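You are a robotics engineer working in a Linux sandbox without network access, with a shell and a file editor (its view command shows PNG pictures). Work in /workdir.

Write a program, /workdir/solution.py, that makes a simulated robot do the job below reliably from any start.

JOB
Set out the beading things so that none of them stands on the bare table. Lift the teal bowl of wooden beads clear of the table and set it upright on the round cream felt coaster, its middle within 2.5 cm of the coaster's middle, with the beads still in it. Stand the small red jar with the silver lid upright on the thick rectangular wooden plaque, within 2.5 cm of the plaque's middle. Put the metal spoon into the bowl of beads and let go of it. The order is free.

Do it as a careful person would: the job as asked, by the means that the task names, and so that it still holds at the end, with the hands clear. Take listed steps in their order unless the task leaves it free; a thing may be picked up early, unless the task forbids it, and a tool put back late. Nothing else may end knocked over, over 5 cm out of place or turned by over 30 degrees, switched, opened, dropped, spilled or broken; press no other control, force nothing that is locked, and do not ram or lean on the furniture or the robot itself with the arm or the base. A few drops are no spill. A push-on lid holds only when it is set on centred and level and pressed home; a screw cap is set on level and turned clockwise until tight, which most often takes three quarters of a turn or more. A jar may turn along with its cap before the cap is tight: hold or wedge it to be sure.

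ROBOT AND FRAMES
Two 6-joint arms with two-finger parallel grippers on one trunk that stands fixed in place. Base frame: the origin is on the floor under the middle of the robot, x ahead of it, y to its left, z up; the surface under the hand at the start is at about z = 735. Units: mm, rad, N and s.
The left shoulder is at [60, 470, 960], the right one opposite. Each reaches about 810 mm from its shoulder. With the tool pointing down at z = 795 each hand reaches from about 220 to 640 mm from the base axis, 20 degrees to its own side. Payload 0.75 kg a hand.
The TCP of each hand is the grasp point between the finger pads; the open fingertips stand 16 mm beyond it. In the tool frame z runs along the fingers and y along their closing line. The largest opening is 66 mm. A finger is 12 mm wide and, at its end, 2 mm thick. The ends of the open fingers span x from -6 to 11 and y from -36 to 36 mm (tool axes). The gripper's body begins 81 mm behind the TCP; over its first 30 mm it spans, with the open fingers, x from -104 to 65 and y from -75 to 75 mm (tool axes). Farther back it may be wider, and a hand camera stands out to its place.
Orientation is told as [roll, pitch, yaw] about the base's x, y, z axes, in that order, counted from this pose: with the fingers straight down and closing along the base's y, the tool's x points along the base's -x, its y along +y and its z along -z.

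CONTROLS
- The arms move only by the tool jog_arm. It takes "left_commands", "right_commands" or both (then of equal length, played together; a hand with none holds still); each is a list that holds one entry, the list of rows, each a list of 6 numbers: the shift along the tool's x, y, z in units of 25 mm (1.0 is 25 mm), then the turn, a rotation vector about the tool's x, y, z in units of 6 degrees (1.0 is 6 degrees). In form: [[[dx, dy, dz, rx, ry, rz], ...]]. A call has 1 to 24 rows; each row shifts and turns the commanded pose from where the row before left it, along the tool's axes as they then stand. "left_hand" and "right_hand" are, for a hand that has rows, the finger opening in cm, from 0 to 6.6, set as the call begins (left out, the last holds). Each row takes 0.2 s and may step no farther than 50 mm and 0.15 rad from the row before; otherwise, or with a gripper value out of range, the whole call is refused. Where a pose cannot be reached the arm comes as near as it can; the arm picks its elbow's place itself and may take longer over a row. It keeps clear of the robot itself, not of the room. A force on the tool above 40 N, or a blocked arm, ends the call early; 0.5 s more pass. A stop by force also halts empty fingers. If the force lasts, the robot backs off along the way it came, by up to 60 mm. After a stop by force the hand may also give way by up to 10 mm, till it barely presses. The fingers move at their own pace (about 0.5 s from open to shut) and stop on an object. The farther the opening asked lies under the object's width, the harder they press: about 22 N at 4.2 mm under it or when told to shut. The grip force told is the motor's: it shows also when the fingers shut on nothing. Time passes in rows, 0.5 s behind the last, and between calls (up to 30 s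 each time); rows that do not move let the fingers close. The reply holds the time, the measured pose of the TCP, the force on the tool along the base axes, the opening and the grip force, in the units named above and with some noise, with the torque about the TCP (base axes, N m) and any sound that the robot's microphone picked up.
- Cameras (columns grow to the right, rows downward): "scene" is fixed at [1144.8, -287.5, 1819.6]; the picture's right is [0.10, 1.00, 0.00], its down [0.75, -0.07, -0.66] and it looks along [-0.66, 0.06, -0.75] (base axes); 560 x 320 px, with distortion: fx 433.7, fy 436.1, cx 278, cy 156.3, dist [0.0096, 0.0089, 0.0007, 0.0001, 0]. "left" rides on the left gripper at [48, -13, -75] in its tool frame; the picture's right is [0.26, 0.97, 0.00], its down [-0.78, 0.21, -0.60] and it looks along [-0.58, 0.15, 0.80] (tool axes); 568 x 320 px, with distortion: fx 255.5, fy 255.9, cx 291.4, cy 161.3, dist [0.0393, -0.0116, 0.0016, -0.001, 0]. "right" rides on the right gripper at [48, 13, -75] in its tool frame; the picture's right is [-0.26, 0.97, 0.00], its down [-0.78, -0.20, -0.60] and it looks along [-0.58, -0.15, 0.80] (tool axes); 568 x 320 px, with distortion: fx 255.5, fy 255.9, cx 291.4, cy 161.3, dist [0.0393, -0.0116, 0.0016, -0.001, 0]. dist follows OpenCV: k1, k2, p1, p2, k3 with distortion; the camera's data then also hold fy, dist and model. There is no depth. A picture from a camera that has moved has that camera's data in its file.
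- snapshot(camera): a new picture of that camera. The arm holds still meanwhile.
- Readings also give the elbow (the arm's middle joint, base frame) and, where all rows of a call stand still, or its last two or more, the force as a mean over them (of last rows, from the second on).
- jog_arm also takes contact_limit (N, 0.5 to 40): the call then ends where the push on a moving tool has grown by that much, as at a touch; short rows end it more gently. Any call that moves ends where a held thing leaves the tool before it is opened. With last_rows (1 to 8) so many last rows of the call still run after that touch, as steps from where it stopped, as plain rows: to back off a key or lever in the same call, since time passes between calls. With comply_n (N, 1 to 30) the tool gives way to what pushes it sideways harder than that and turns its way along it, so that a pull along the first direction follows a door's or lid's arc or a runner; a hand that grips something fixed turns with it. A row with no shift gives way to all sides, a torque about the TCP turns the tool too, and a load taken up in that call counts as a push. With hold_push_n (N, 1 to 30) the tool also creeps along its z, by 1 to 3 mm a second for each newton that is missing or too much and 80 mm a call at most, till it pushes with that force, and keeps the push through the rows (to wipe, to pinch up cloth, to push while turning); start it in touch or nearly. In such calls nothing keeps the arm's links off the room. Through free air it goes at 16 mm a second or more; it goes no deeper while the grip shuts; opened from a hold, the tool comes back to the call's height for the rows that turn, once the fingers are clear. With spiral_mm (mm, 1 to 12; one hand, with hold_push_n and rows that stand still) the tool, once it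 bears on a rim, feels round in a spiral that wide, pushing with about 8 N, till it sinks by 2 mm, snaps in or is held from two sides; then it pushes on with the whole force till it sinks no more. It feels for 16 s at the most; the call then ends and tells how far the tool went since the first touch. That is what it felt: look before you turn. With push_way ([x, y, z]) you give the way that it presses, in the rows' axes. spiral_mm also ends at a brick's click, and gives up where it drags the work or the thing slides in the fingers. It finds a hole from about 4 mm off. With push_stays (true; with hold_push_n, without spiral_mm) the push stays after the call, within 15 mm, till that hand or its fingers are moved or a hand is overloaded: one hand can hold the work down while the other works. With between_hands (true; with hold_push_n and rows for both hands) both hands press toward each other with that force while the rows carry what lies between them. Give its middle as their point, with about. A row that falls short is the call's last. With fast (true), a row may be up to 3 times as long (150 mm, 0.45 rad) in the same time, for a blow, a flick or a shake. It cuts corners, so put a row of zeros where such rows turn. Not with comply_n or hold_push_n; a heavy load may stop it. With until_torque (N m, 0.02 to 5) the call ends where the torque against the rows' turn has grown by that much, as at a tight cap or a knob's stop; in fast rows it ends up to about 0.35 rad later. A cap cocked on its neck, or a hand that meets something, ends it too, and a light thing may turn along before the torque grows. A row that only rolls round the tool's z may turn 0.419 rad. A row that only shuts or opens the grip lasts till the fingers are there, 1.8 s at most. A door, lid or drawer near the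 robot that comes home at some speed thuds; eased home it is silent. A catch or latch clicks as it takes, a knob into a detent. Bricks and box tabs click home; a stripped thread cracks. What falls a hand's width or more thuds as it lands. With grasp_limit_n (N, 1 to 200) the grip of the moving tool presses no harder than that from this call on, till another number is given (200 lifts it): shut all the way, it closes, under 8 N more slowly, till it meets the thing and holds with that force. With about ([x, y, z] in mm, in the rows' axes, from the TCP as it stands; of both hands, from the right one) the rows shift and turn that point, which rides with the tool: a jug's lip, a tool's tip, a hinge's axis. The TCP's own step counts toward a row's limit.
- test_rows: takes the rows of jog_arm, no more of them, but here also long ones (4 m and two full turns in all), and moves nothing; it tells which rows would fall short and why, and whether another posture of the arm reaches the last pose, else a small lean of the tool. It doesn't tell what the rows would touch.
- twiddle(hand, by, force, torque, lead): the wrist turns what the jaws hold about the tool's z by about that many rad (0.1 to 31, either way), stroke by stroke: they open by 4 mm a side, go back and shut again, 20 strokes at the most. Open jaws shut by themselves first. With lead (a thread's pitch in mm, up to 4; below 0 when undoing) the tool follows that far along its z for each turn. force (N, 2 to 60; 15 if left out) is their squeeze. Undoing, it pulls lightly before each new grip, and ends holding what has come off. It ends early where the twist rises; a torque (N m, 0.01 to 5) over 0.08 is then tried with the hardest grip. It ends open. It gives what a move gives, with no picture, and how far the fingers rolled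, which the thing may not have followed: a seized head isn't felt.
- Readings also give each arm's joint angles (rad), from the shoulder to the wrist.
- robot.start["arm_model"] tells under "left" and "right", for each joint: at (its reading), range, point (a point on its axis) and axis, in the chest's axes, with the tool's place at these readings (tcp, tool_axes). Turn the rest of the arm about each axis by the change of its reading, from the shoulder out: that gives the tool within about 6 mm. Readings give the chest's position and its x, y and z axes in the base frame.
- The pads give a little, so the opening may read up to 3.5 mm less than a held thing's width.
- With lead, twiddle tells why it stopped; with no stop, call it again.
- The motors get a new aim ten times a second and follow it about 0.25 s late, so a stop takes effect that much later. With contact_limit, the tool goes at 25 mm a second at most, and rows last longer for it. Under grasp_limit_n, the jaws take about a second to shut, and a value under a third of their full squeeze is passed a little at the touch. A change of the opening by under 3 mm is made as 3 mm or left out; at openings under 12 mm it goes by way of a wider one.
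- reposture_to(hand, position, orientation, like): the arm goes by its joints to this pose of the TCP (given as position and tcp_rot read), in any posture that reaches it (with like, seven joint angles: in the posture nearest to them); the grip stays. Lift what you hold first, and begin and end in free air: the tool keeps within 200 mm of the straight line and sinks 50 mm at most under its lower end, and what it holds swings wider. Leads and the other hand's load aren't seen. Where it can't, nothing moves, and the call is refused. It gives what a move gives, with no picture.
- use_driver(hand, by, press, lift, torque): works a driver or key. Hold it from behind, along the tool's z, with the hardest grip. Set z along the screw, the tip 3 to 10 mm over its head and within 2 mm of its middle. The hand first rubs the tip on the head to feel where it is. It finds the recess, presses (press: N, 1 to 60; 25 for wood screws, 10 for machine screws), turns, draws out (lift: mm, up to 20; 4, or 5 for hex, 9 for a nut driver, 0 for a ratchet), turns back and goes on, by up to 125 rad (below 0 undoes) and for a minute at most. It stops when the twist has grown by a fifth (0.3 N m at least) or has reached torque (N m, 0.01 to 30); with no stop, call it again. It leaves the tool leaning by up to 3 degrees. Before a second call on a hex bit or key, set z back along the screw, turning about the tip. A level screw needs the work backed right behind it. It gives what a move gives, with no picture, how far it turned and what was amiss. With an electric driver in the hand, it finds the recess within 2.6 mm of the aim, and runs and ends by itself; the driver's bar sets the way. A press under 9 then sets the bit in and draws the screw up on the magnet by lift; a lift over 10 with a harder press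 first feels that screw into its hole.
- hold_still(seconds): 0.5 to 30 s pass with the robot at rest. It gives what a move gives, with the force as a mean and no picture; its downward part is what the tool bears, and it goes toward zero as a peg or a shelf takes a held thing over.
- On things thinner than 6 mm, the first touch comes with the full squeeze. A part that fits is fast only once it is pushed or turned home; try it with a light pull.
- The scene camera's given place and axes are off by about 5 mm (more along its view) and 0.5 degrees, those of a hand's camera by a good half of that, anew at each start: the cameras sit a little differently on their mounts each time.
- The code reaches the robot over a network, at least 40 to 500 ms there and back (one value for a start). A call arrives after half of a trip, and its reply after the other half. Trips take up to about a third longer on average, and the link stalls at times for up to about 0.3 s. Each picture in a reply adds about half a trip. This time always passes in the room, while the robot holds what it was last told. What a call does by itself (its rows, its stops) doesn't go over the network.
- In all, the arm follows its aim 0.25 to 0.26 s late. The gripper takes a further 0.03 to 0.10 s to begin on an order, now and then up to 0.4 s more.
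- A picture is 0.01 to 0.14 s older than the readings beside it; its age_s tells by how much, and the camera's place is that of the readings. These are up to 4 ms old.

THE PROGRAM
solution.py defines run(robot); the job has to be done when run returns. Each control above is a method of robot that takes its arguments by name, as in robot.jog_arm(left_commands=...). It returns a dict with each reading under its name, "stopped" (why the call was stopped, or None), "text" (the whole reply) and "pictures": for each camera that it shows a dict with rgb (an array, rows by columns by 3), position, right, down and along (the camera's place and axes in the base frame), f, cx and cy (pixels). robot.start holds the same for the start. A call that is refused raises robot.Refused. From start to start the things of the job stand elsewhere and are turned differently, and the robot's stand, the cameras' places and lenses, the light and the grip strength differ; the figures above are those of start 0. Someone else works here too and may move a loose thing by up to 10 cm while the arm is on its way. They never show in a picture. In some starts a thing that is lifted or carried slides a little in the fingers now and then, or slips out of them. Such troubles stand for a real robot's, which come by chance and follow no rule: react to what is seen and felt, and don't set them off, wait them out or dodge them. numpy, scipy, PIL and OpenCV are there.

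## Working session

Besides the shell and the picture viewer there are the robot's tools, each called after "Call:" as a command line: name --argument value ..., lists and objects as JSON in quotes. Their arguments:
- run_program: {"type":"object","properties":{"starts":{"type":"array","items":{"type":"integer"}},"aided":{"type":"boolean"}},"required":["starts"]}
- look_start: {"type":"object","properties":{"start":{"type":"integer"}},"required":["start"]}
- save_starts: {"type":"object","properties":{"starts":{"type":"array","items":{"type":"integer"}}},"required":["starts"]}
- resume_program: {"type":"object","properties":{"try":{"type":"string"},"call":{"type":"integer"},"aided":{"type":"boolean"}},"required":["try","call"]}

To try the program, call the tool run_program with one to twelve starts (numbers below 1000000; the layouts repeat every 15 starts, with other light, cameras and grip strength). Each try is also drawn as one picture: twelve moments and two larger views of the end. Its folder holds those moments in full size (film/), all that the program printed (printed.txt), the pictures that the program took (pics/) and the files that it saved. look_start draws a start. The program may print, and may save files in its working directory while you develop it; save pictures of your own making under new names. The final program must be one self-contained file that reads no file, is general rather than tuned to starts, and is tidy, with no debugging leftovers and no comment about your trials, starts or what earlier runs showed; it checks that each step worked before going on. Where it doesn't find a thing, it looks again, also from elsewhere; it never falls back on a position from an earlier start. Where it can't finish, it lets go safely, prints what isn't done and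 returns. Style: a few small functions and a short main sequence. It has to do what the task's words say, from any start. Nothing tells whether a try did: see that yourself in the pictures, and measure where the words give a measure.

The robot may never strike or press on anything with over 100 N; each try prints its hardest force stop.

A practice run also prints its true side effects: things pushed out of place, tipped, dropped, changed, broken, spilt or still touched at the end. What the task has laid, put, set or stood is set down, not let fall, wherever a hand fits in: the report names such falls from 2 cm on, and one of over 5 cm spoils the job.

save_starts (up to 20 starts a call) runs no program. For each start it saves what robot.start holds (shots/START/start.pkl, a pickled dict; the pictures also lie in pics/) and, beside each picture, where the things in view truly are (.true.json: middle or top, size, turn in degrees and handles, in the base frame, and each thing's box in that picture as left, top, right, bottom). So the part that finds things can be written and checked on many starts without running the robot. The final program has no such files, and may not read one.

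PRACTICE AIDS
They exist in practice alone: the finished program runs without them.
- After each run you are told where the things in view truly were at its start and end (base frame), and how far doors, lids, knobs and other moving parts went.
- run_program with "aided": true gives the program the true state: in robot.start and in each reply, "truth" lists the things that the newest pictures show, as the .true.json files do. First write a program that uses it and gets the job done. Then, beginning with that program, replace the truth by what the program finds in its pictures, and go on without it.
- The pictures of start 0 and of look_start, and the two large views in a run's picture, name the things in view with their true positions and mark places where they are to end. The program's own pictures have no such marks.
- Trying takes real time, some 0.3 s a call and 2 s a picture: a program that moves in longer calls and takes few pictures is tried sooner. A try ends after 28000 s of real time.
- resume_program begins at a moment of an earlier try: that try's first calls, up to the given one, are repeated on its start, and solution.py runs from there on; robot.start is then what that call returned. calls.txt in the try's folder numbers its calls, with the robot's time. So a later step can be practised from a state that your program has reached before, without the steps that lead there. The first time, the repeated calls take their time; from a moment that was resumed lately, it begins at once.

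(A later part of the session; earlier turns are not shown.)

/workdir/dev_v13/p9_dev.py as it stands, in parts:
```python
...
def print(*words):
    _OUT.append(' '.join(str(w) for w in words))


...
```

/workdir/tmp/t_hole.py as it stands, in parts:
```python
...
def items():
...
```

View /workdir/tmp/v192.png

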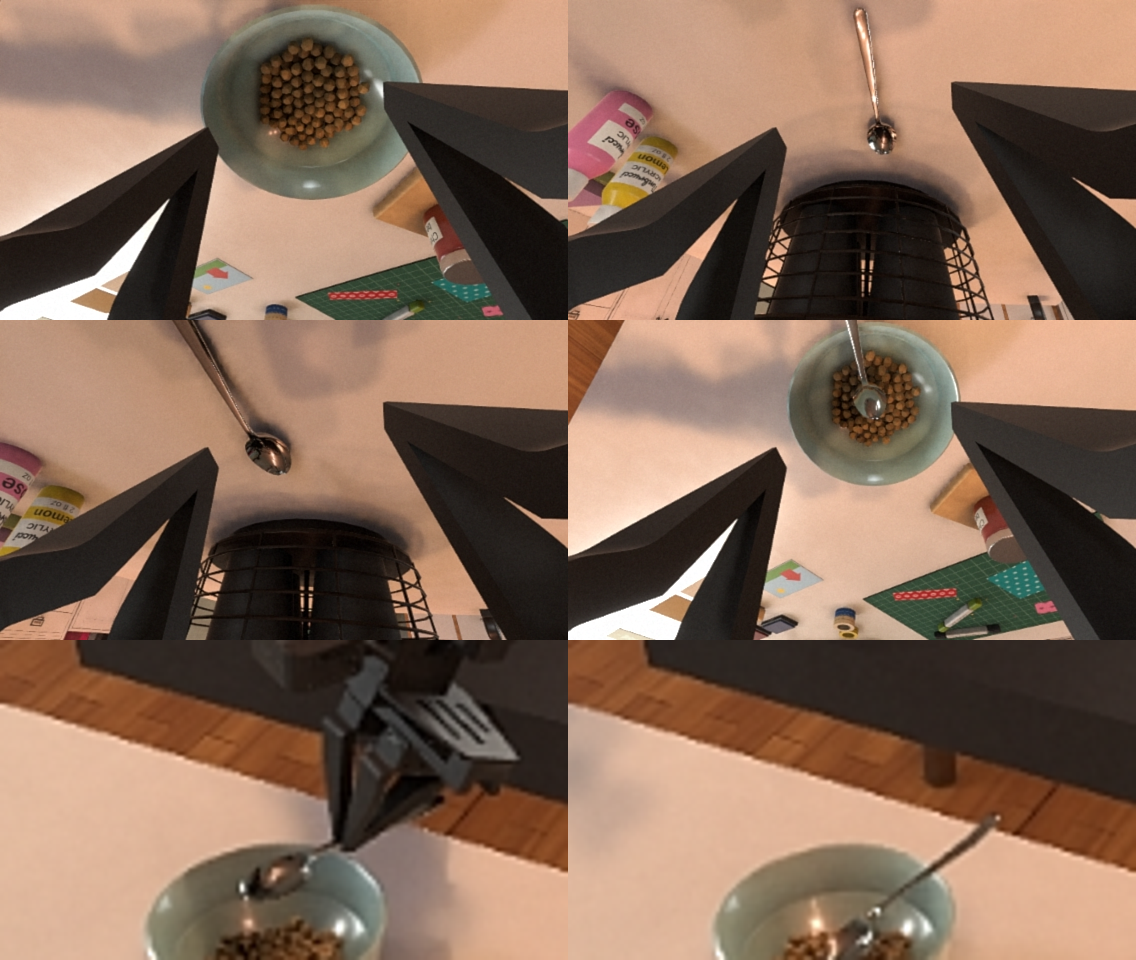

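Call:
run_program --starts '[197,198,199,200,201,202,203,204,205,206,207,208]'

```text
start 197: the program ran to its end; ended at 377 s after 289 calls; force stops 0; side effects: none; picture: runs/053_start197/film.png
truly, at the start (base frame, mm): wood bead bowl middle [348.0, 48.0, 763.0], turned -63.0 degrees; wool coaster middle [321.0, -213.0, 741.0], turned -146.0 degrees; bead jar middle [400.0, -335.0, 768.0], turned -38.0 degrees; wooden plaque middle [555.0, -266.0, 743.0], turned 100.0 degrees; bead spoon middle [521.0, -1.0, 742.0], turned 106.0 degrees; black caddy cup middle [537.0, 247.0, 827.0], turned -90.0 degrees; felt pen middle [535.0, 332.0, 860.0], turned -90.0 degrees; felt pen middle [587.0, 322.0, 860.0], turned -91.0 degrees; black caddy cup middle [643.0, 218.0, 827.0], turned -90.0 degrees; turning tool caddy basket middle [604.0, 285.0, 804.0], turned to -0.0 degrees (shut 0.0, open 360.0); felt pen middle [544.0, 384.0, 860.0], turned -91.0 degrees; black caddy cup middle [566.0, 353.0, 827.0], turned -90.0 degrees; felt pen middle [641.0, 303.0, 860.0], turned -90.0 degrees; felt pen middle [596.0, 374.0, 860.0], turned -90.0 degrees; chipboard picture postcard middle [580.0, -610.0, 736.0], turned -90.0 degrees; felt pen middle [693.0, 294.0, 860.0], turned -91.0 degrees
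truly, at the end (base frame, mm): wood bead bowl middle [323.0, -217.0, 775.0], turned -35.0 degrees; wool coaster middle [321.0, -213.0, 741.0], turned -146.0 degrees; bead jar middle [550.0, -268.0, 784.0], turned 32.0 degrees; wooden plaque middle [555.0, -266.0, 743.0], turned 100.0 degrees; bead spoon middle [297.0, -201.0, 793.0], turned -6.0 degrees; felt pen middle [544.0, 384.0, 860.0], turned -91.0 degrees; felt pen middle [535.0, 332.0, 860.0], turned -90.0 degrees; felt pen middle [596.0, 374.0, 860.0], turned -90.0 degrees; felt pen middle [587.0, 322.0, 860.0], turned -91.0 degrees; black caddy cup middle [566.0, 353.0, 827.0], turned -90.0 degrees; black caddy cup middle [537.0, 247.0, 827.0], turned -90.0 degrees; felt pen middle [651.0, 355.0, 860.0], turned -91.0 degrees; felt pen middle [641.0, 303.0, 860.0], turned -90.0 degrees; turning tool caddy basket middle [604.0, 285.0, 804.0], turned to -0.0 degrees (shut 0.0, open 360.0); felt pen middle [703.0, 345.0, 860.0], turned -90.0 degrees; black caddy cup middle [672.0, 324.0, 827.0], turned -90.0 degrees
truly, parts that move: turning tool caddy basket turns from 0 (shut) to 360 (open) degrees: -0 at the start, -0 to -0 on the way, -0 at the end
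Trying again: the spoon is not in the fingers

start 198: the program ran to its end; ended at 535 s after 396 calls; force stops 0; side effects: none; picture: runs/053_start198/film.png
truly, at the start (base frame, mm): wood bead bowl middle [340.0, 50.0, 763.0], turned -146.0 degrees; wool coaster middle [312.0, -185.0, 741.0], turned -180.0 degrees; bead jar middle [419.0, -302.0, 768.0], turned 38.0 degrees; wooden plaque middle [583.0, -27.0, 743.0], turned 16.0 degrees; bead spoon middle [530.0, 110.0, 742.0], turned 148.0 degrees; black caddy cup middle [587.0, 297.0, 827.0], turned -90.0 degrees; felt pen middle [585.0, 382.0, 860.0], turned -90.0 degrees; felt pen middle [637.0, 372.0, 860.0], turned -91.0 degrees
truly, at the end (base frame, mm): wood bead bowl middle [305.0, -180.0, 775.0], turned -119.0 degrees; bead jar middle [584.0, -31.0, 784.0], turned -54.0 degrees; wooden plaque middle [583.0, -27.0, 743.0], turned 16.0 degrees; bead spoon middle [285.0, -197.0, 793.0], turned 48.0 degrees; felt pen middle [585.0, 382.0, 860.0], turned -90.0 degrees; felt pen middle [595.0, 434.0, 860.0], turned -91.0 degrees; felt pen middle [637.0, 372.0, 860.0], turned -91.0 degrees; felt pen middle [646.0, 424.0, 860.0], turned -90.0 degrees; black caddy cup middle [616.0, 403.0, 827.0], turned -90.0 degrees; black caddy cup middle [587.0, 297.0, 827.0], turned -90.0 degrees; felt pen middle [701.0, 405.0, 860.0], turned -91.0 degrees; felt pen middle [691.0, 353.0, 860.0], turned -90.0 degrees; turning tool caddy basket middle [654.0, 335.0, 804.0], turned to -0.0 degrees (shut 0.0, open 360.0)
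truly, parts that move: turning tool caddy basket turns from 0 (shut) to 360 (open) degrees: -0 at the start, -0 to -0 on the way, -0 at the end
Trying again: stopped in row 16 (right hand): the held thing left the tool; the commanded pose is now the measured one
Trying again: stopped in row 1 (right hand): the held thing left the tool; the commanded pose is now the measured one

start 199: the program ran to its end; ended at 385 s after 322 calls; force stops 0; side effects: none; picture: runs/053_start199/film.png
truly, at the start (base frame, mm): wood bead bowl middle [298.0, -53.0, 763.0], turned 6.0 degrees; wool coaster middle [305.0, -221.0, 741.0], turned -180.0 degrees; bead jar middle [387.0, -343.0, 768.0], turned 24.0 degrees; wooden plaque middle [587.0, -216.0, 743.0], turned -100.0 degrees; bead spoon middle [560.0, 134.0, 742.0], turned -131.0 degrees; black caddy cup middle [537.0, 297.0, 827.0], turned -90.0 degrees; felt pen middle [535.0, 382.0, 860.0], turned -90.0 degrees; black caddy cup middle [643.0, 268.0, 827.0], turned -90.0 degrees; felt pen middle [587.0, 373.0, 860.0], turned -90.0 degrees; turning tool caddy basket middle [604.0, 336.0, 804.0], turned to -0.0 degrees (shut 0.0, open 360.0); felt pen middle [544.0, 434.0, 860.0], turned -90.0 degrees
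truly, at the end (base frame, mm): wood bead bowl middle [313.0, -226.0, 775.0], turned 29.0 degrees; wool coaster middle [305.0, -221.0, 741.0], turned -180.0 degrees; bead jar middle [588.0, -216.0, 784.0], turned 130.0 degrees; wooden plaque middle [587.0, -216.0, 743.0], turned -100.0 degrees; bead spoon middle [306.0, -247.0, 791.0], turned 39.0 degrees; felt pen middle [544.0, 434.0, 860.0], turned -90.0 degrees; felt pen middle [535.0, 382.0, 860.0], turned -90.0 degrees; felt pen middle [596.0, 424.0, 860.0], turned -90.0 degrees; felt pen middle [587.0, 373.0, 860.0], turned -90.0 degrees; black caddy cup middle [565.0, 403.0, 827.0], turned -90.0 degrees; black caddy cup middle [537.0, 297.0, 827.0], turned -90.0 degrees; felt pen middle [651.0, 405.0, 860.0], turned -90.0 degrees; felt pen middle [641.0, 353.0, 860.0], turned -90.0 degrees; turning tool caddy basket middle [604.0, 336.0, 804.0], turned to -0.0 degrees (shut 0.0, open 360.0); chipboard picture postcard middle [580.0, -560.0, 736.0], turned -90.0 degrees; felt pen middle [703.0, 396.0, 860.0], turned -90.0 degrees
truly, parts that move: turning tool caddy basket turns from 0 (shut) to 360 (open) degrees: -0 at the start, -0 to -0 on the way, -0 at the end

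start 200: the program ran to its end; ended at 415 s after 310 calls; force stops 0; side effects: none; picture: runs/053_start200/film.png
truly, at the start (base frame, mm): wood bead bowl middle [285.0, -38.0, 763.0], turned 135.0 degrees; wool coaster middle [395.0, -351.0, 741.0], turned 103.0 degrees; bead jar middle [278.0, -415.0, 768.0], turned 141.0 degrees; wooden plaque middle [537.0, -281.0, 743.0], turned 17.0 degrees; bead spoon middle [527.0, 30.0, 742.0], turned -85.0 degrees; black caddy cup middle [537.0, 197.0, 827.0], turned -90.0 degrees; felt pen middle [535.0, 282.0, 860.0], turned -90.0 degrees; felt pen middle [587.0, 272.0, 860.0], turned -91.0 degrees; black caddy cup middle [643.0, 168.0, 827.0], turned -90.0 degrees; turning tool caddy basket middle [604.0, 235.0, 804.0], turned to -0.0 degrees (shut 0.0, open 360.0); felt pen middle [544.0, 334.0, 860.0], turned -91.0 degrees; black caddy cup middle [566.0, 303.0, 827.0], turned -90.0 degrees; chipboard picture postcard middle [580.0, -660.0, 736.0], turned -90.0 degrees; felt pen middle [641.0, 253.0, 860.0], turned -90.0 degrees
truly, at the end (base frame, mm): wood bead bowl middle [388.0, -355.0, 775.0], turned 126.0 degrees; wool coaster middle [394.0, -351.0, 741.0], turned 103.0 degrees; bead jar middle [532.0, -280.0, 784.0], turned 63.0 degrees; wooden plaque middle [537.0, -281.0, 743.0], turned 17.0 degrees; bead spoon middle [357.0, -363.0, 793.0], turned 17.0 degrees; felt pen middle [544.0, 334.0, 860.0], turned -91.0 degrees; felt pen middle [535.0, 282.0, 860.0], turned -90.0 degrees; black caddy cup middle [566.0, 303.0, 827.0], turned -90.0 degrees; felt pen middle [587.0, 272.0, 860.0], turned -91.0 degrees; black caddy cup middle [537.0, 197.0, 827.0], turned -90.0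 degrees; felt pen middle [641.0, 253.0, 860.0], turned -90.0 degrees; turning tool caddy basket middle [604.0, 235.0, 804.0], turned to -0.0 degrees (shut 0.0, open 360.0)
truly, parts that move: turning tool caddy basket turns from 0 (shut) to 360 (open) degrees: -0 at the start, -0 to -0 on the way, -0 at the end

start 201: the program ran to its end; ended at 339 s after 259 calls; force stops 0; side effects: none; picture: runs/053_start201/film.png
truly, at the start (base frame, mm): wood bead bowl middle [425.0, 157.0, 763.0], turned 83.0 degrees; wool coaster middle [334.0, -93.0, 741.0], turned -17.0 degrees; bead jar middle [525.0, -238.0, 768.0], turned -59.0 degrees; wooden plaque middle [573.0, -57.0, 743.0], turned -76.0 degrees; bead spoon middle [583.0, 160.0, 742.0], turned 66.0 degrees
truly, at the end (base frame, mm): wood bead bowl middle [335.0, -95.0, 775.0], turned -34.0 degrees; wool coaster middle [334.0, -94.0, 741.0], turned -17.0 degrees; bead jar middle [568.0, -55.0, 784.0], turned 33.0 degrees; wooden plaque middle [573.0, -57.0, 743.0], turned -76.0 degrees; bead spoon middle [314.0, -93.0, 791.0], turned 27.0 degrees; black caddy cup middle [587.0, 347.0, 827.0], turned -90.0 degrees; turning tool caddy basket middle [654.0, 385.0, 804.0], turned to -0.0 degrees (shut 0.0, open 360.0); black caddy cup middle [693.0, 318.0, 827.0], turned -90.0 degrees
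truly, parts that move: turning tool caddy basket turns from 0 (shut) to 360 (open) degrees: -0 at the start, -0 to -0 on the way, -0 at the end

start 202: the program ran to its end; ended at 450 s after 323 calls; force stops 0; side effects: none; picture: runs/053_start202/film.png
truly, at the start (base frame, mm): wood bead bowl middle [389.0, 100.0, 763.0], turned -157.0 degrees; wool coaster middle [371.0, -93.0, 741.0], turned 80.0 degrees; bead jar middle [384.0, -213.0, 768.0], turned -56.0 degrees; wooden plaque middle [604.0, -260.0, 743.0], turned -117.0 degrees; bead spoon middle [639.0, -87.0, 742.0], turned -151.0 degrees; black caddy cup middle [637.0, 297.0, 827.0], turned -90.0 degrees
truly, at the end (base frame, mm): wood bead bowl middle [378.0, -92.0, 775.0], turned 138.0 degrees; wool coaster middle [372.0, -94.0, 741.0], turned 80.0 degrees; bead jar middle [602.0, -264.0, 784.0], turned 2.0 degrees; wooden plaque middle [604.0, -260.0, 743.0], turned -117.0 degrees; bead spoon middle [400.0, -114.0, 793.0], turned 129.0 degrees; black caddy cup middle [637.0, 297.0, 827.0], turned -90.0 degrees
truly, parts that move: turning tool caddy basket turns from 0 (shut) to 360 (open) degrees: -0 at the start, -0 to -0 on the way, -0 at the end

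start 203: the program ran to its end; ended at 441 s after 317 calls; force stops 0; side effects: none; picture: runs/053_start203/film.png
truly, at the start (base frame, mm): wood bead bowl middle [360.0, 30.0, 763.0], turned 81.0 degrees; wool coaster middle [312.0, -117.0, 741.0], turned 96.0 degrees; bead jar middle [396.0, -288.0, 768.0], turned -141.0 degrees; wooden plaque middle [538.0, -143.0, 743.0], turned 122.0 degrees; bead spoon middle [523.0, 67.0, 742.0], turned 156.0 degrees; black caddy cup middle [587.0, 247.0, 827.0], turned -90.0 degrees; felt pen middle [585.0, 332.0, 860.0], turned -90.0 degrees; felt pen middle [637.0, 322.0, 860.0], turned -91.0 degrees; black caddy cup middle [693.0, 218.0, 827.0], turned -90.0 degrees; felt pen middle [594.0, 384.0, 860.0], turned -91.0 degrees; turning tool caddy basket middle [654.0, 285.0, 804.0], turned to -0.0 degrees (shut 0.0, open 360.0); black caddy cup middle [616.0, 353.0, 827.0], turned -90.0 degrees
truly, at the end (base frame, mm): wood bead bowl middle [308.0, -125.0, 775.0], turned 125.0 degrees; wool coaster middle [312.0, -116.0, 741.0], turned 96.0 degrees; bead jar middle [534.0, -137.0, 784.0], turned -52.0 degrees; wooden plaque middle [538.0, -143.0, 743.0], turned 122.0 degrees; bead spoon middle [304.0, -147.0, 791.0], turned 54.0 degrees; felt pen middle [594.0, 384.0, 860.0], turned -91.0 degrees; felt pen middle [585.0, 332.0, 860.0], turned -90.0 degrees; felt pen middle [646.0, 374.0, 860.0], turned -90.0 degrees; felt pen middle [637.0, 322.0, 860.0], turned -91.0 degrees; black caddy cup middle [616.0, 353.0, 827.0], turned -90.0 degrees; black caddy cup middle [587.0, 247.0, 827.0], turned -90.0 degrees
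truly, parts that move: turning tool caddy basket turns from 0 (shut) to 360 (open) degrees: -0 at the start, -0 to -0 on the way, -0 at the end

start 204: the program ran to its end; ended at 402 s after 338 calls; force stops 0; side effects: none; picture: runs/053_start204/film.png
truly, at the start (base frame, mm): wood bead bowl middle [311.0, 171.0, 763.0], turned -10.0 degrees; wool coaster middle [373.0, -140.0, 741.0], turned 91.0 degrees; bead jar middle [483.0, -305.0, 768.0], turned -7.0 degrees; wooden plaque middle [607.0, -204.0, 743.0], turned 74.0 degrees; bead spoon middle [566.0, 113.0, 742.0], turned -138.0 degrees; black caddy cup middle [587.0, 347.0, 827.0], turned -90.0 degrees; felt pen middle [585.0, 432.0, 860.0], turned -90.0 degrees
truly, at the end (base frame, mm): wood bead bowl middle [381.0, -158.0, 775.0], turned 60.0 degrees; wool coaster middle [373.0, -140.0, 741.0], turned 91.0 degrees; bead jar middle [610.0, -208.0, 784.0], turned -79.0 degrees; wooden plaque middle [607.0, -204.0, 743.0], turned 74.0 degrees; bead spoon middle [364.0, -155.0, 790.0], turned -10.0 degrees; black caddy cup middle [587.0, 347.0, 827.0], turned -90.0 degrees; turning tool caddy basket middle [654.0, 386.0, 804.0], turned to -0.0 degrees (shut 0.0, open 360.0)
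truly, parts that move: turning tool caddy basket turns from 0 (shut) to 360 (open) degrees: -0 at the start, -0 to -0 on the way, -0 at the end

start 205: the program ran to its end; ended at 611 s after 488 calls; force stops 0; side effects: none; picture: runs/053_start205/film.png
truly, at the start (base frame, mm): wood bead bowl middle [345.0, 28.0, 763.0], turned -177.0 degrees; wool coaster middle [267.0, -241.0, 741.0], turned 57.0 degrees; bead jar middle [421.0, -234.0, 768.0], turned 51.0 degrees; wooden plaque middle [600.0, -158.0, 743.0], turned -15.0 degrees; bead spoon middle [497.0, 92.0, 742.0], turned 103.0 degrees; black caddy cup middle [537.0, 297.0, 827.0], turned -90.0 degrees; felt pen middle [535.0, 382.0, 860.0], turned -90.0 degrees; black caddy cup middle [643.0, 268.0, 827.0], turned -90.0 degrees; felt pen middle [587.0, 373.0, 860.0], turned -90.0 degrees; turning tool caddy basket middle [604.0, 336.0, 804.0], turned to -0.0 degrees (shut 0.0, open 360.0); chipboard picture postcard middle [580.0, -560.0, 736.0], turned -90.0 degrees; felt pen middle [641.0, 353.0, 860.0], turned -90.0 degrees; black caddy cup middle [565.0, 403.0, 827.0], turned -90.0 degrees; felt pen middle [544.0, 434.0, 860.0], turned -90.0 degrees; turning tool caddy middle [604.0, 336.0, 743.0], turned -90.0 degrees; paint bottle middle [750.0, 45.0, 784.0], turned -140.0 degrees
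truly, at the end (base frame, mm): wood bead bowl middle [263.0, -242.0, 775.0], turned -2.0 degrees; wool coaster middle [267.0, -241.0, 741.0], turned 57.0 degrees; bead jar middle [600.0, -152.0, 784.0], turned 125.0 degrees; wooden plaque middle [600.0, -158.0, 743.0], turned -15.0 degrees; bead spoon middle [244.0, -251.0, 790.0], turned 32.0 degrees; felt pen middle [535.0, 382.0, 860.0], turned -90.0 degrees; felt pen middle [544.0, 434.0, 860.0], turned -90.0 degrees; felt pen middle [587.0, 373.0, 860.0], turned -90.0 degrees; felt pen middle [596.0, 424.0, 860.0], turned -90.0 degrees; black caddy cup middle [565.0, 403.0, 827.0], turned -90.0 degrees; black caddy cup middle [537.0, 297.0, 827.0], turned -90.0 degrees; felt pen middle [651.0, 405.0, 860.0], turned -90.0 degrees; felt pen middle [641.0, 353.0, 860.0], turned -90.0 degrees; turning tool caddy basket middle [604.0, 336.0, 804.0], turned to -0.0 degrees (shut 0.0, open 360.0); chipboard picture postcard middle [580.0, -560.0, 736.0], turned -90.0 degrees; felt pen middle [703.0, 396.0, 860.0], turned -90.0 degrees
truly, parts that move: turning tool caddy basket turns from 0 (shut) to 360 (open) degrees: -0 at the start, -0 to -0 on the way, -0 at the end
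Trying again: the jar is not where it should be
Trying again: the bowl is not in the fingers
Trying again: stopped in row 1 (left hand): the held thing left the tool; the commanded pose is now the measured one

start 206: the program ran to its end; ended at 356 s after 258 calls; force stops 0; side effects: none; picture: runs/053_start206/film.png
truly, at the start (base frame, mm): wood bead bowl middle [387.0, 144.0, 763.0], turned 129.0 degrees; wool coaster middle [315.0, -127.0, 741.0], turned -170.0 degrees; bead jar middle [423.0, -335.0, 768.0], turned 83.0 degrees; wooden plaque middle [572.0, -224.0, 743.0], turned -157.0 degrees; bead spoon middle [584.0, 91.0, 742.0], turned 77.0 degrees; black caddy cup middle [587.0, 297.0, 827.0], turned -90.0 degrees; felt pen middle [585.0, 382.0, 860.0], turned -90.0 degrees; felt pen middle [637.0, 373.0, 860.0], turned -90.0 degrees; black caddy cup middle [693.0, 268.0, 827.0], turned -90.0 degrees; turning tool caddy basket middle [654.0, 336.0, 804.0], turned to -0.0 degrees (shut 0.0, open 360.0); felt pen middle [594.0, 434.0, 860.0], turned -90.0 degrees; black caddy cup middle [615.0, 403.0, 827.0], turned -90.0 degrees; felt pen middle [691.0, 353.0, 860.0], turned -90.0 degrees
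truly, at the end (base frame, mm): wood bead bowl middle [314.0, -129.0, 775.0], turned 10.0 degrees; wool coaster middle [315.0, -127.0, 741.0], turned -170.0 degrees; bead jar middle [558.0, -222.0, 784.0], turned 6.0 degrees; wooden plaque middle [572.0, -224.0, 743.0], turned -157.0 degrees; bead spoon middle [295.0, -132.0, 791.0], turned 33.0 degrees; felt pen middle [585.0, 382.0, 860.0], turned -90.0 degrees; felt pen middle [594.0, 434.0, 860.0], turned -90.0 degrees; felt pen middle [637.0, 373.0, 860.0], turned -90.0 degrees; felt pen middle [646.0, 424.0, 860.0], turned -90.0 degrees; black caddy cup middle [615.0, 403.0, 827.0], turned -90.0 degrees; black caddy cup middle [587.0, 297.0, 827.0], turned -90.0 degrees; felt pen middle [691.0, 353.0, 860.0], turned -90.0 degrees; felt pen middle [701.0, 405.0, 860.0], turned -90.0 degrees; turning tool caddy basket middle [654.0, 336.0, 804.0], turned to -0.0 degrees (shut 0.0, open 360.0)
truly, parts that move: turning tool caddy basket turns from 0 (shut) to 360 (open) degrees: -0 at the start, -0 to -0 on the way, -0 at the end

start 207: the program ran to its end; ended at 380 s after 256 calls; force stops 0; side effects: none; picture: runs/053_start207/film.png
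truly, at the start (base frame, mm): wood bead bowl middle [349.0, 54.0, 763.0], turned -38.0 degrees; wool coaster middle [390.0, -291.0, 741.0], turned 22.0 degrees; bead jar middle [307.0, -438.0, 768.0], turned 88.0 degrees; wooden plaque middle [597.0, -267.0, 743.0], turned 27.0 degrees; bead spoon middle [526.0, -5.0, 742.0], turned 83.0 degrees; black caddy cup middle [537.0, 197.0, 827.0], turned -90.0 degrees; felt pen middle [535.0, 282.0, 860.0], turned -90.0 degrees; felt pen middle [587.0, 273.0, 860.0], turned -90.0 degrees; black caddy cup middle [643.0, 168.0, 827.0], turned -90.0 degrees
truly, at the end (base frame, mm): wood bead bowl middle [387.0, -295.0, 775.0], turned -19.0 degrees; wool coaster middle [390.0, -290.0, 741.0], turned 22.0 degrees; bead jar middle [596.0, -270.0, 784.0], turned -25.0 degrees; wooden plaque middle [597.0, -267.0, 743.0], turned 27.0 degrees; bead spoon middle [368.0, -287.0, 791.0], turned -22.0 degrees; felt pen middle [544.0, 334.0, 860.0], turned -90.0 degrees; felt pen middle [535.0, 282.0, 860.0], turned -90.0 degrees; felt pen middle [596.0, 324.0, 860.0], turned -90.0 degrees; black caddy cup middle [565.0, 303.0, 827.0], turned -90.0 degrees; felt pen middle [587.0, 273.0, 860.0], turned -90.0 degrees; felt pen middle [651.0, 305.0, 860.0], turned -90.0 degrees; black caddy cup middle [537.0, 197.0, 827.0], turned -90.0 degrees; felt pen middle [641.0, 253.0, 860.0], turned -90.0 degrees; turning tool caddy basket middle [604.0, 236.0, 804.0], turned to -0.0 degrees (shut 0.0, open 360.0)
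truly, parts that move: turning tool caddy basket turns from 0 (shut) to 360 (open) degrees: -0 at the start, -0 to -0 on the way, -0 at the end
Trying again: the spoon is not where it should be

start 208: the program ran to its end; ended at 298 s after 239 calls; force stops 0; side effects: none; picture: runs/053_start208/film.png
truly, at the start (base frame, mm): wood bead bowl middle [270.0, 333.0, 763.0], turned 178.0 degrees; wool coaster middle [294.0, -43.0, 741.0], turned -136.0 degrees; bead jar middle [446.0, -135.0, 768.0], turned 64.0 degrees; wooden plaque middle [505.0, 13.0, 743.0], turned 100.0 degrees; bead spoon middle [522.0, 288.0, 742.0], turned -99.0 degrees; black caddy cup middle [537.0, 497.0, 827.0], turned -90.0 degrees; felt pen middle [535.0, 582.0, 860.0], turned -90.0 degrees; felt pen middle [587.0, 572.0, 860.0], turned -91.0 degrees; felt pen middle [641.0, 553.0, 860.0], turned -90.0 degrees; black caddy cup middle [643.0, 468.0, 827.0], turned -90.0 degrees; felt pen middle [545.0, 634.0, 860.0], turned -91.0 degrees; turning tool caddy basket middle [604.0, 535.0, 804.0], turned to -0.0 degrees (shut 0.0, open 360.0); black caddy cup middle [566.0, 603.0, 827.0], turned -90.0 degrees; felt pen middle [597.0, 624.0, 860.0], turned -90.0 degrees; felt pen middle [693.0, 544.0, 860.0], turned -91.0 degrees; felt pen middle [651.0, 605.0, 860.0], turned -91.0 degrees
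truly, at the end (base frame, mm): wood bead bowl middle [290.0, -45.0, 775.0], turned -127.0 degrees; wool coaster middle [294.0, -43.0, 741.0], turned -136.0 degrees; bead jar middle [502.0, 7.0, 784.0], turned 136.0 degrees; wooden plaque middle [505.0, 13.0, 743.0], turned 100.0 degrees; bead spoon middle [270.0, -60.0, 792.0], turned 42.0 degrees; felt pen middle [535.0, 582.0, 860.0], turned -90.0 degrees; black caddy cup middle [537.0, 497.0, 827.0], turned -90.0 degrees; felt pen middle [545.0, 634.0, 860.0], turned -91.0 degrees; felt pen middle [587.0, 572.0, 860.0], turned -91.0 degrees; black caddy cup middle [566.0, 603.0, 827.0], turned -90.0 degrees; felt pen middle [597.0, 624.0, 860.0], turned -90.0 degrees; felt pen middle [641.0, 553.0, 860.0], turned -90.0 degrees; turning tool caddy basket middle [604.0, 535.0, 804.0], turned to -0.0 degrees (shut 0.0, open 360.0); black caddy cup middle [643.0, 468.0, 827.0], turned -90.0 degrees; chipboard postcard middle [520.0, -520.0, 736.0], turned -90.0 degrees; felt pen middle [651.0, 605.0, 860.0], turned -91.0 degrees
truly, parts that move: turning tool caddy basket turns from 0 (shut) to 360 (open) degrees: -0 at the start, -0 to -0 on the way, -0 at the end
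```

```bash
cd /workdir && md5sum solution.py runs/053_start208/solution.py runs/052_start189/solution.py && python - <<'EOF'
from math import hypot
# start: bowl, coaster, jar, plaque, spoon (true ends; coaster's start place where it was hidden at the end)
R={189:((374,-150),(373,-140),(606,-216),(607,-204),(380,-172)),190:((266,-242),(267,-241),(601,-164),(600,-158),(244,-258)),
191:((327,-124),(315,-127),(567,-225),(572,-224),(310,-136)),192:((388,-296),(390,-291),(598,-262),(597,-267),(344,-274)),
193:((300,-46),(294,-43),(505,12),(505,14),(323,-56)),194:((344,-204),(342,-192),(589,-173),(584,-167),(328,-223)),
195:((440,-300),(448,-294),(545,-146),(547,-147),(424,-309)),196:((333,-183),(325,-173),(522,-281),(523,-280),(341,-213)),
197:((323,-217),(321,-213),(550,-268),(555,-266),(297,-201)),198:((305,-180),(312,-185),(584,-31),(583,-27),(285,-197)),
199:((313,-226),(305,-221),(588,-216),(587,-216),(306,-247)),200:((388,-355),(394,-351),(532,-280),(537,-281),(357,-363)),
201:((335,-95),(334,-94),(568,-55),(573,-57),(314,-93)),202:((378,-92),(372,-94),(602,-264),(604,-260),(400,-114)),
203:((308,-125),(312,-116),(534,-137),(538,-143),(304,-147)),204:((381,-158),(373,-140),(610,-208),(607,-204),(364,-155)),
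205:((263,-242),(267,-241),(600,-152),(600,-158),(244,-251)),206:((314,-129),(315,-127),(558,-222),(572,-224),(295,-132)),
207:((387,-295),(390,-290),(596,-270),(597,-267),(368,-287)),208:((290,-45),(294,-43),(502,7),(505,13),(270,-60))}
d=lambda a,b:hypot(a[0]-b[0],a[1]-b[1])
for s,(b,c,j,p,sp) in R.items(): print(s,f"bowl {d(b,c):4.1f} jar {d(j,p):4.1f} spoon {d(sp,b):4.1f}")
EOF
python - <<'EOF'
from PIL import Image
import glob
fs=sorted(glob.glob('/workdir/runs/05[23]_start*/film'))
W=Image.new('RGB',(4*420,5*240))
for i,f in enumerate(fs):
    W.paste(Image.open(sorted(glob.glob(f+'/*.png'))[-1]).convert('RGB').resize((420,240),Image.LANCZOS),((i%4)*420,(i//4)*240))
W.save('/workdir/tmp/ends.png')
EOF
```

```text
6178633dfd8277a91d0ed5bd90baaa9b  solution.py
6178633dfd8277a91d0ed5bd90baaa9b  runs/053_start208/solution.py
6178633dfd8277a91d0ed5bd90baaa9b  runs/052_start189/solution.py
189 bowl 10.0 jar 12.0 spoon 22.8
190 bowl  1.4 jar  6.1 spoon 27.2
191 bowl 12.4 jar  5.1 spoon 20.8
192 bowl  5.4 jar  5.1 spoon 49.2
193 bowl  6.7 jar  2.0 spoon 25.1
194 bowl 12.2 jar  7.8 spoon 24.8
195 bowl 10.0 jar  2.2 spoon 18.4
196 bowl 12.8 jar  1.4 spoon 31.0
197 bowl  4.5 jar  5.4 spoon 30.5
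198 bowl  8.6 jar  4.1 spoon 26.2
199 bowl  9.4 jar  1.0 spoon 22.1
200 bowl  7.2 jar  5.1 spoon 32.0
201 bowl  1.4 jar  5.4 spoon 21.1
202 bowl  6.3 jar  4.5 spoon 31.1
203 bowl  9.8 jar  7.2 spoon 22.4
204 bowl 19.7 jar  5.0 spoon 17.3
205 bowl  4.1 jar  6.0 spoon 21.0
206 bowl  2.2 jar 14.1 spoon 19.2
207 bowl  5.8 jar  3.2 spoon 20.6
208 bowl  4.5 jar  6.7 spoon 25.0
```

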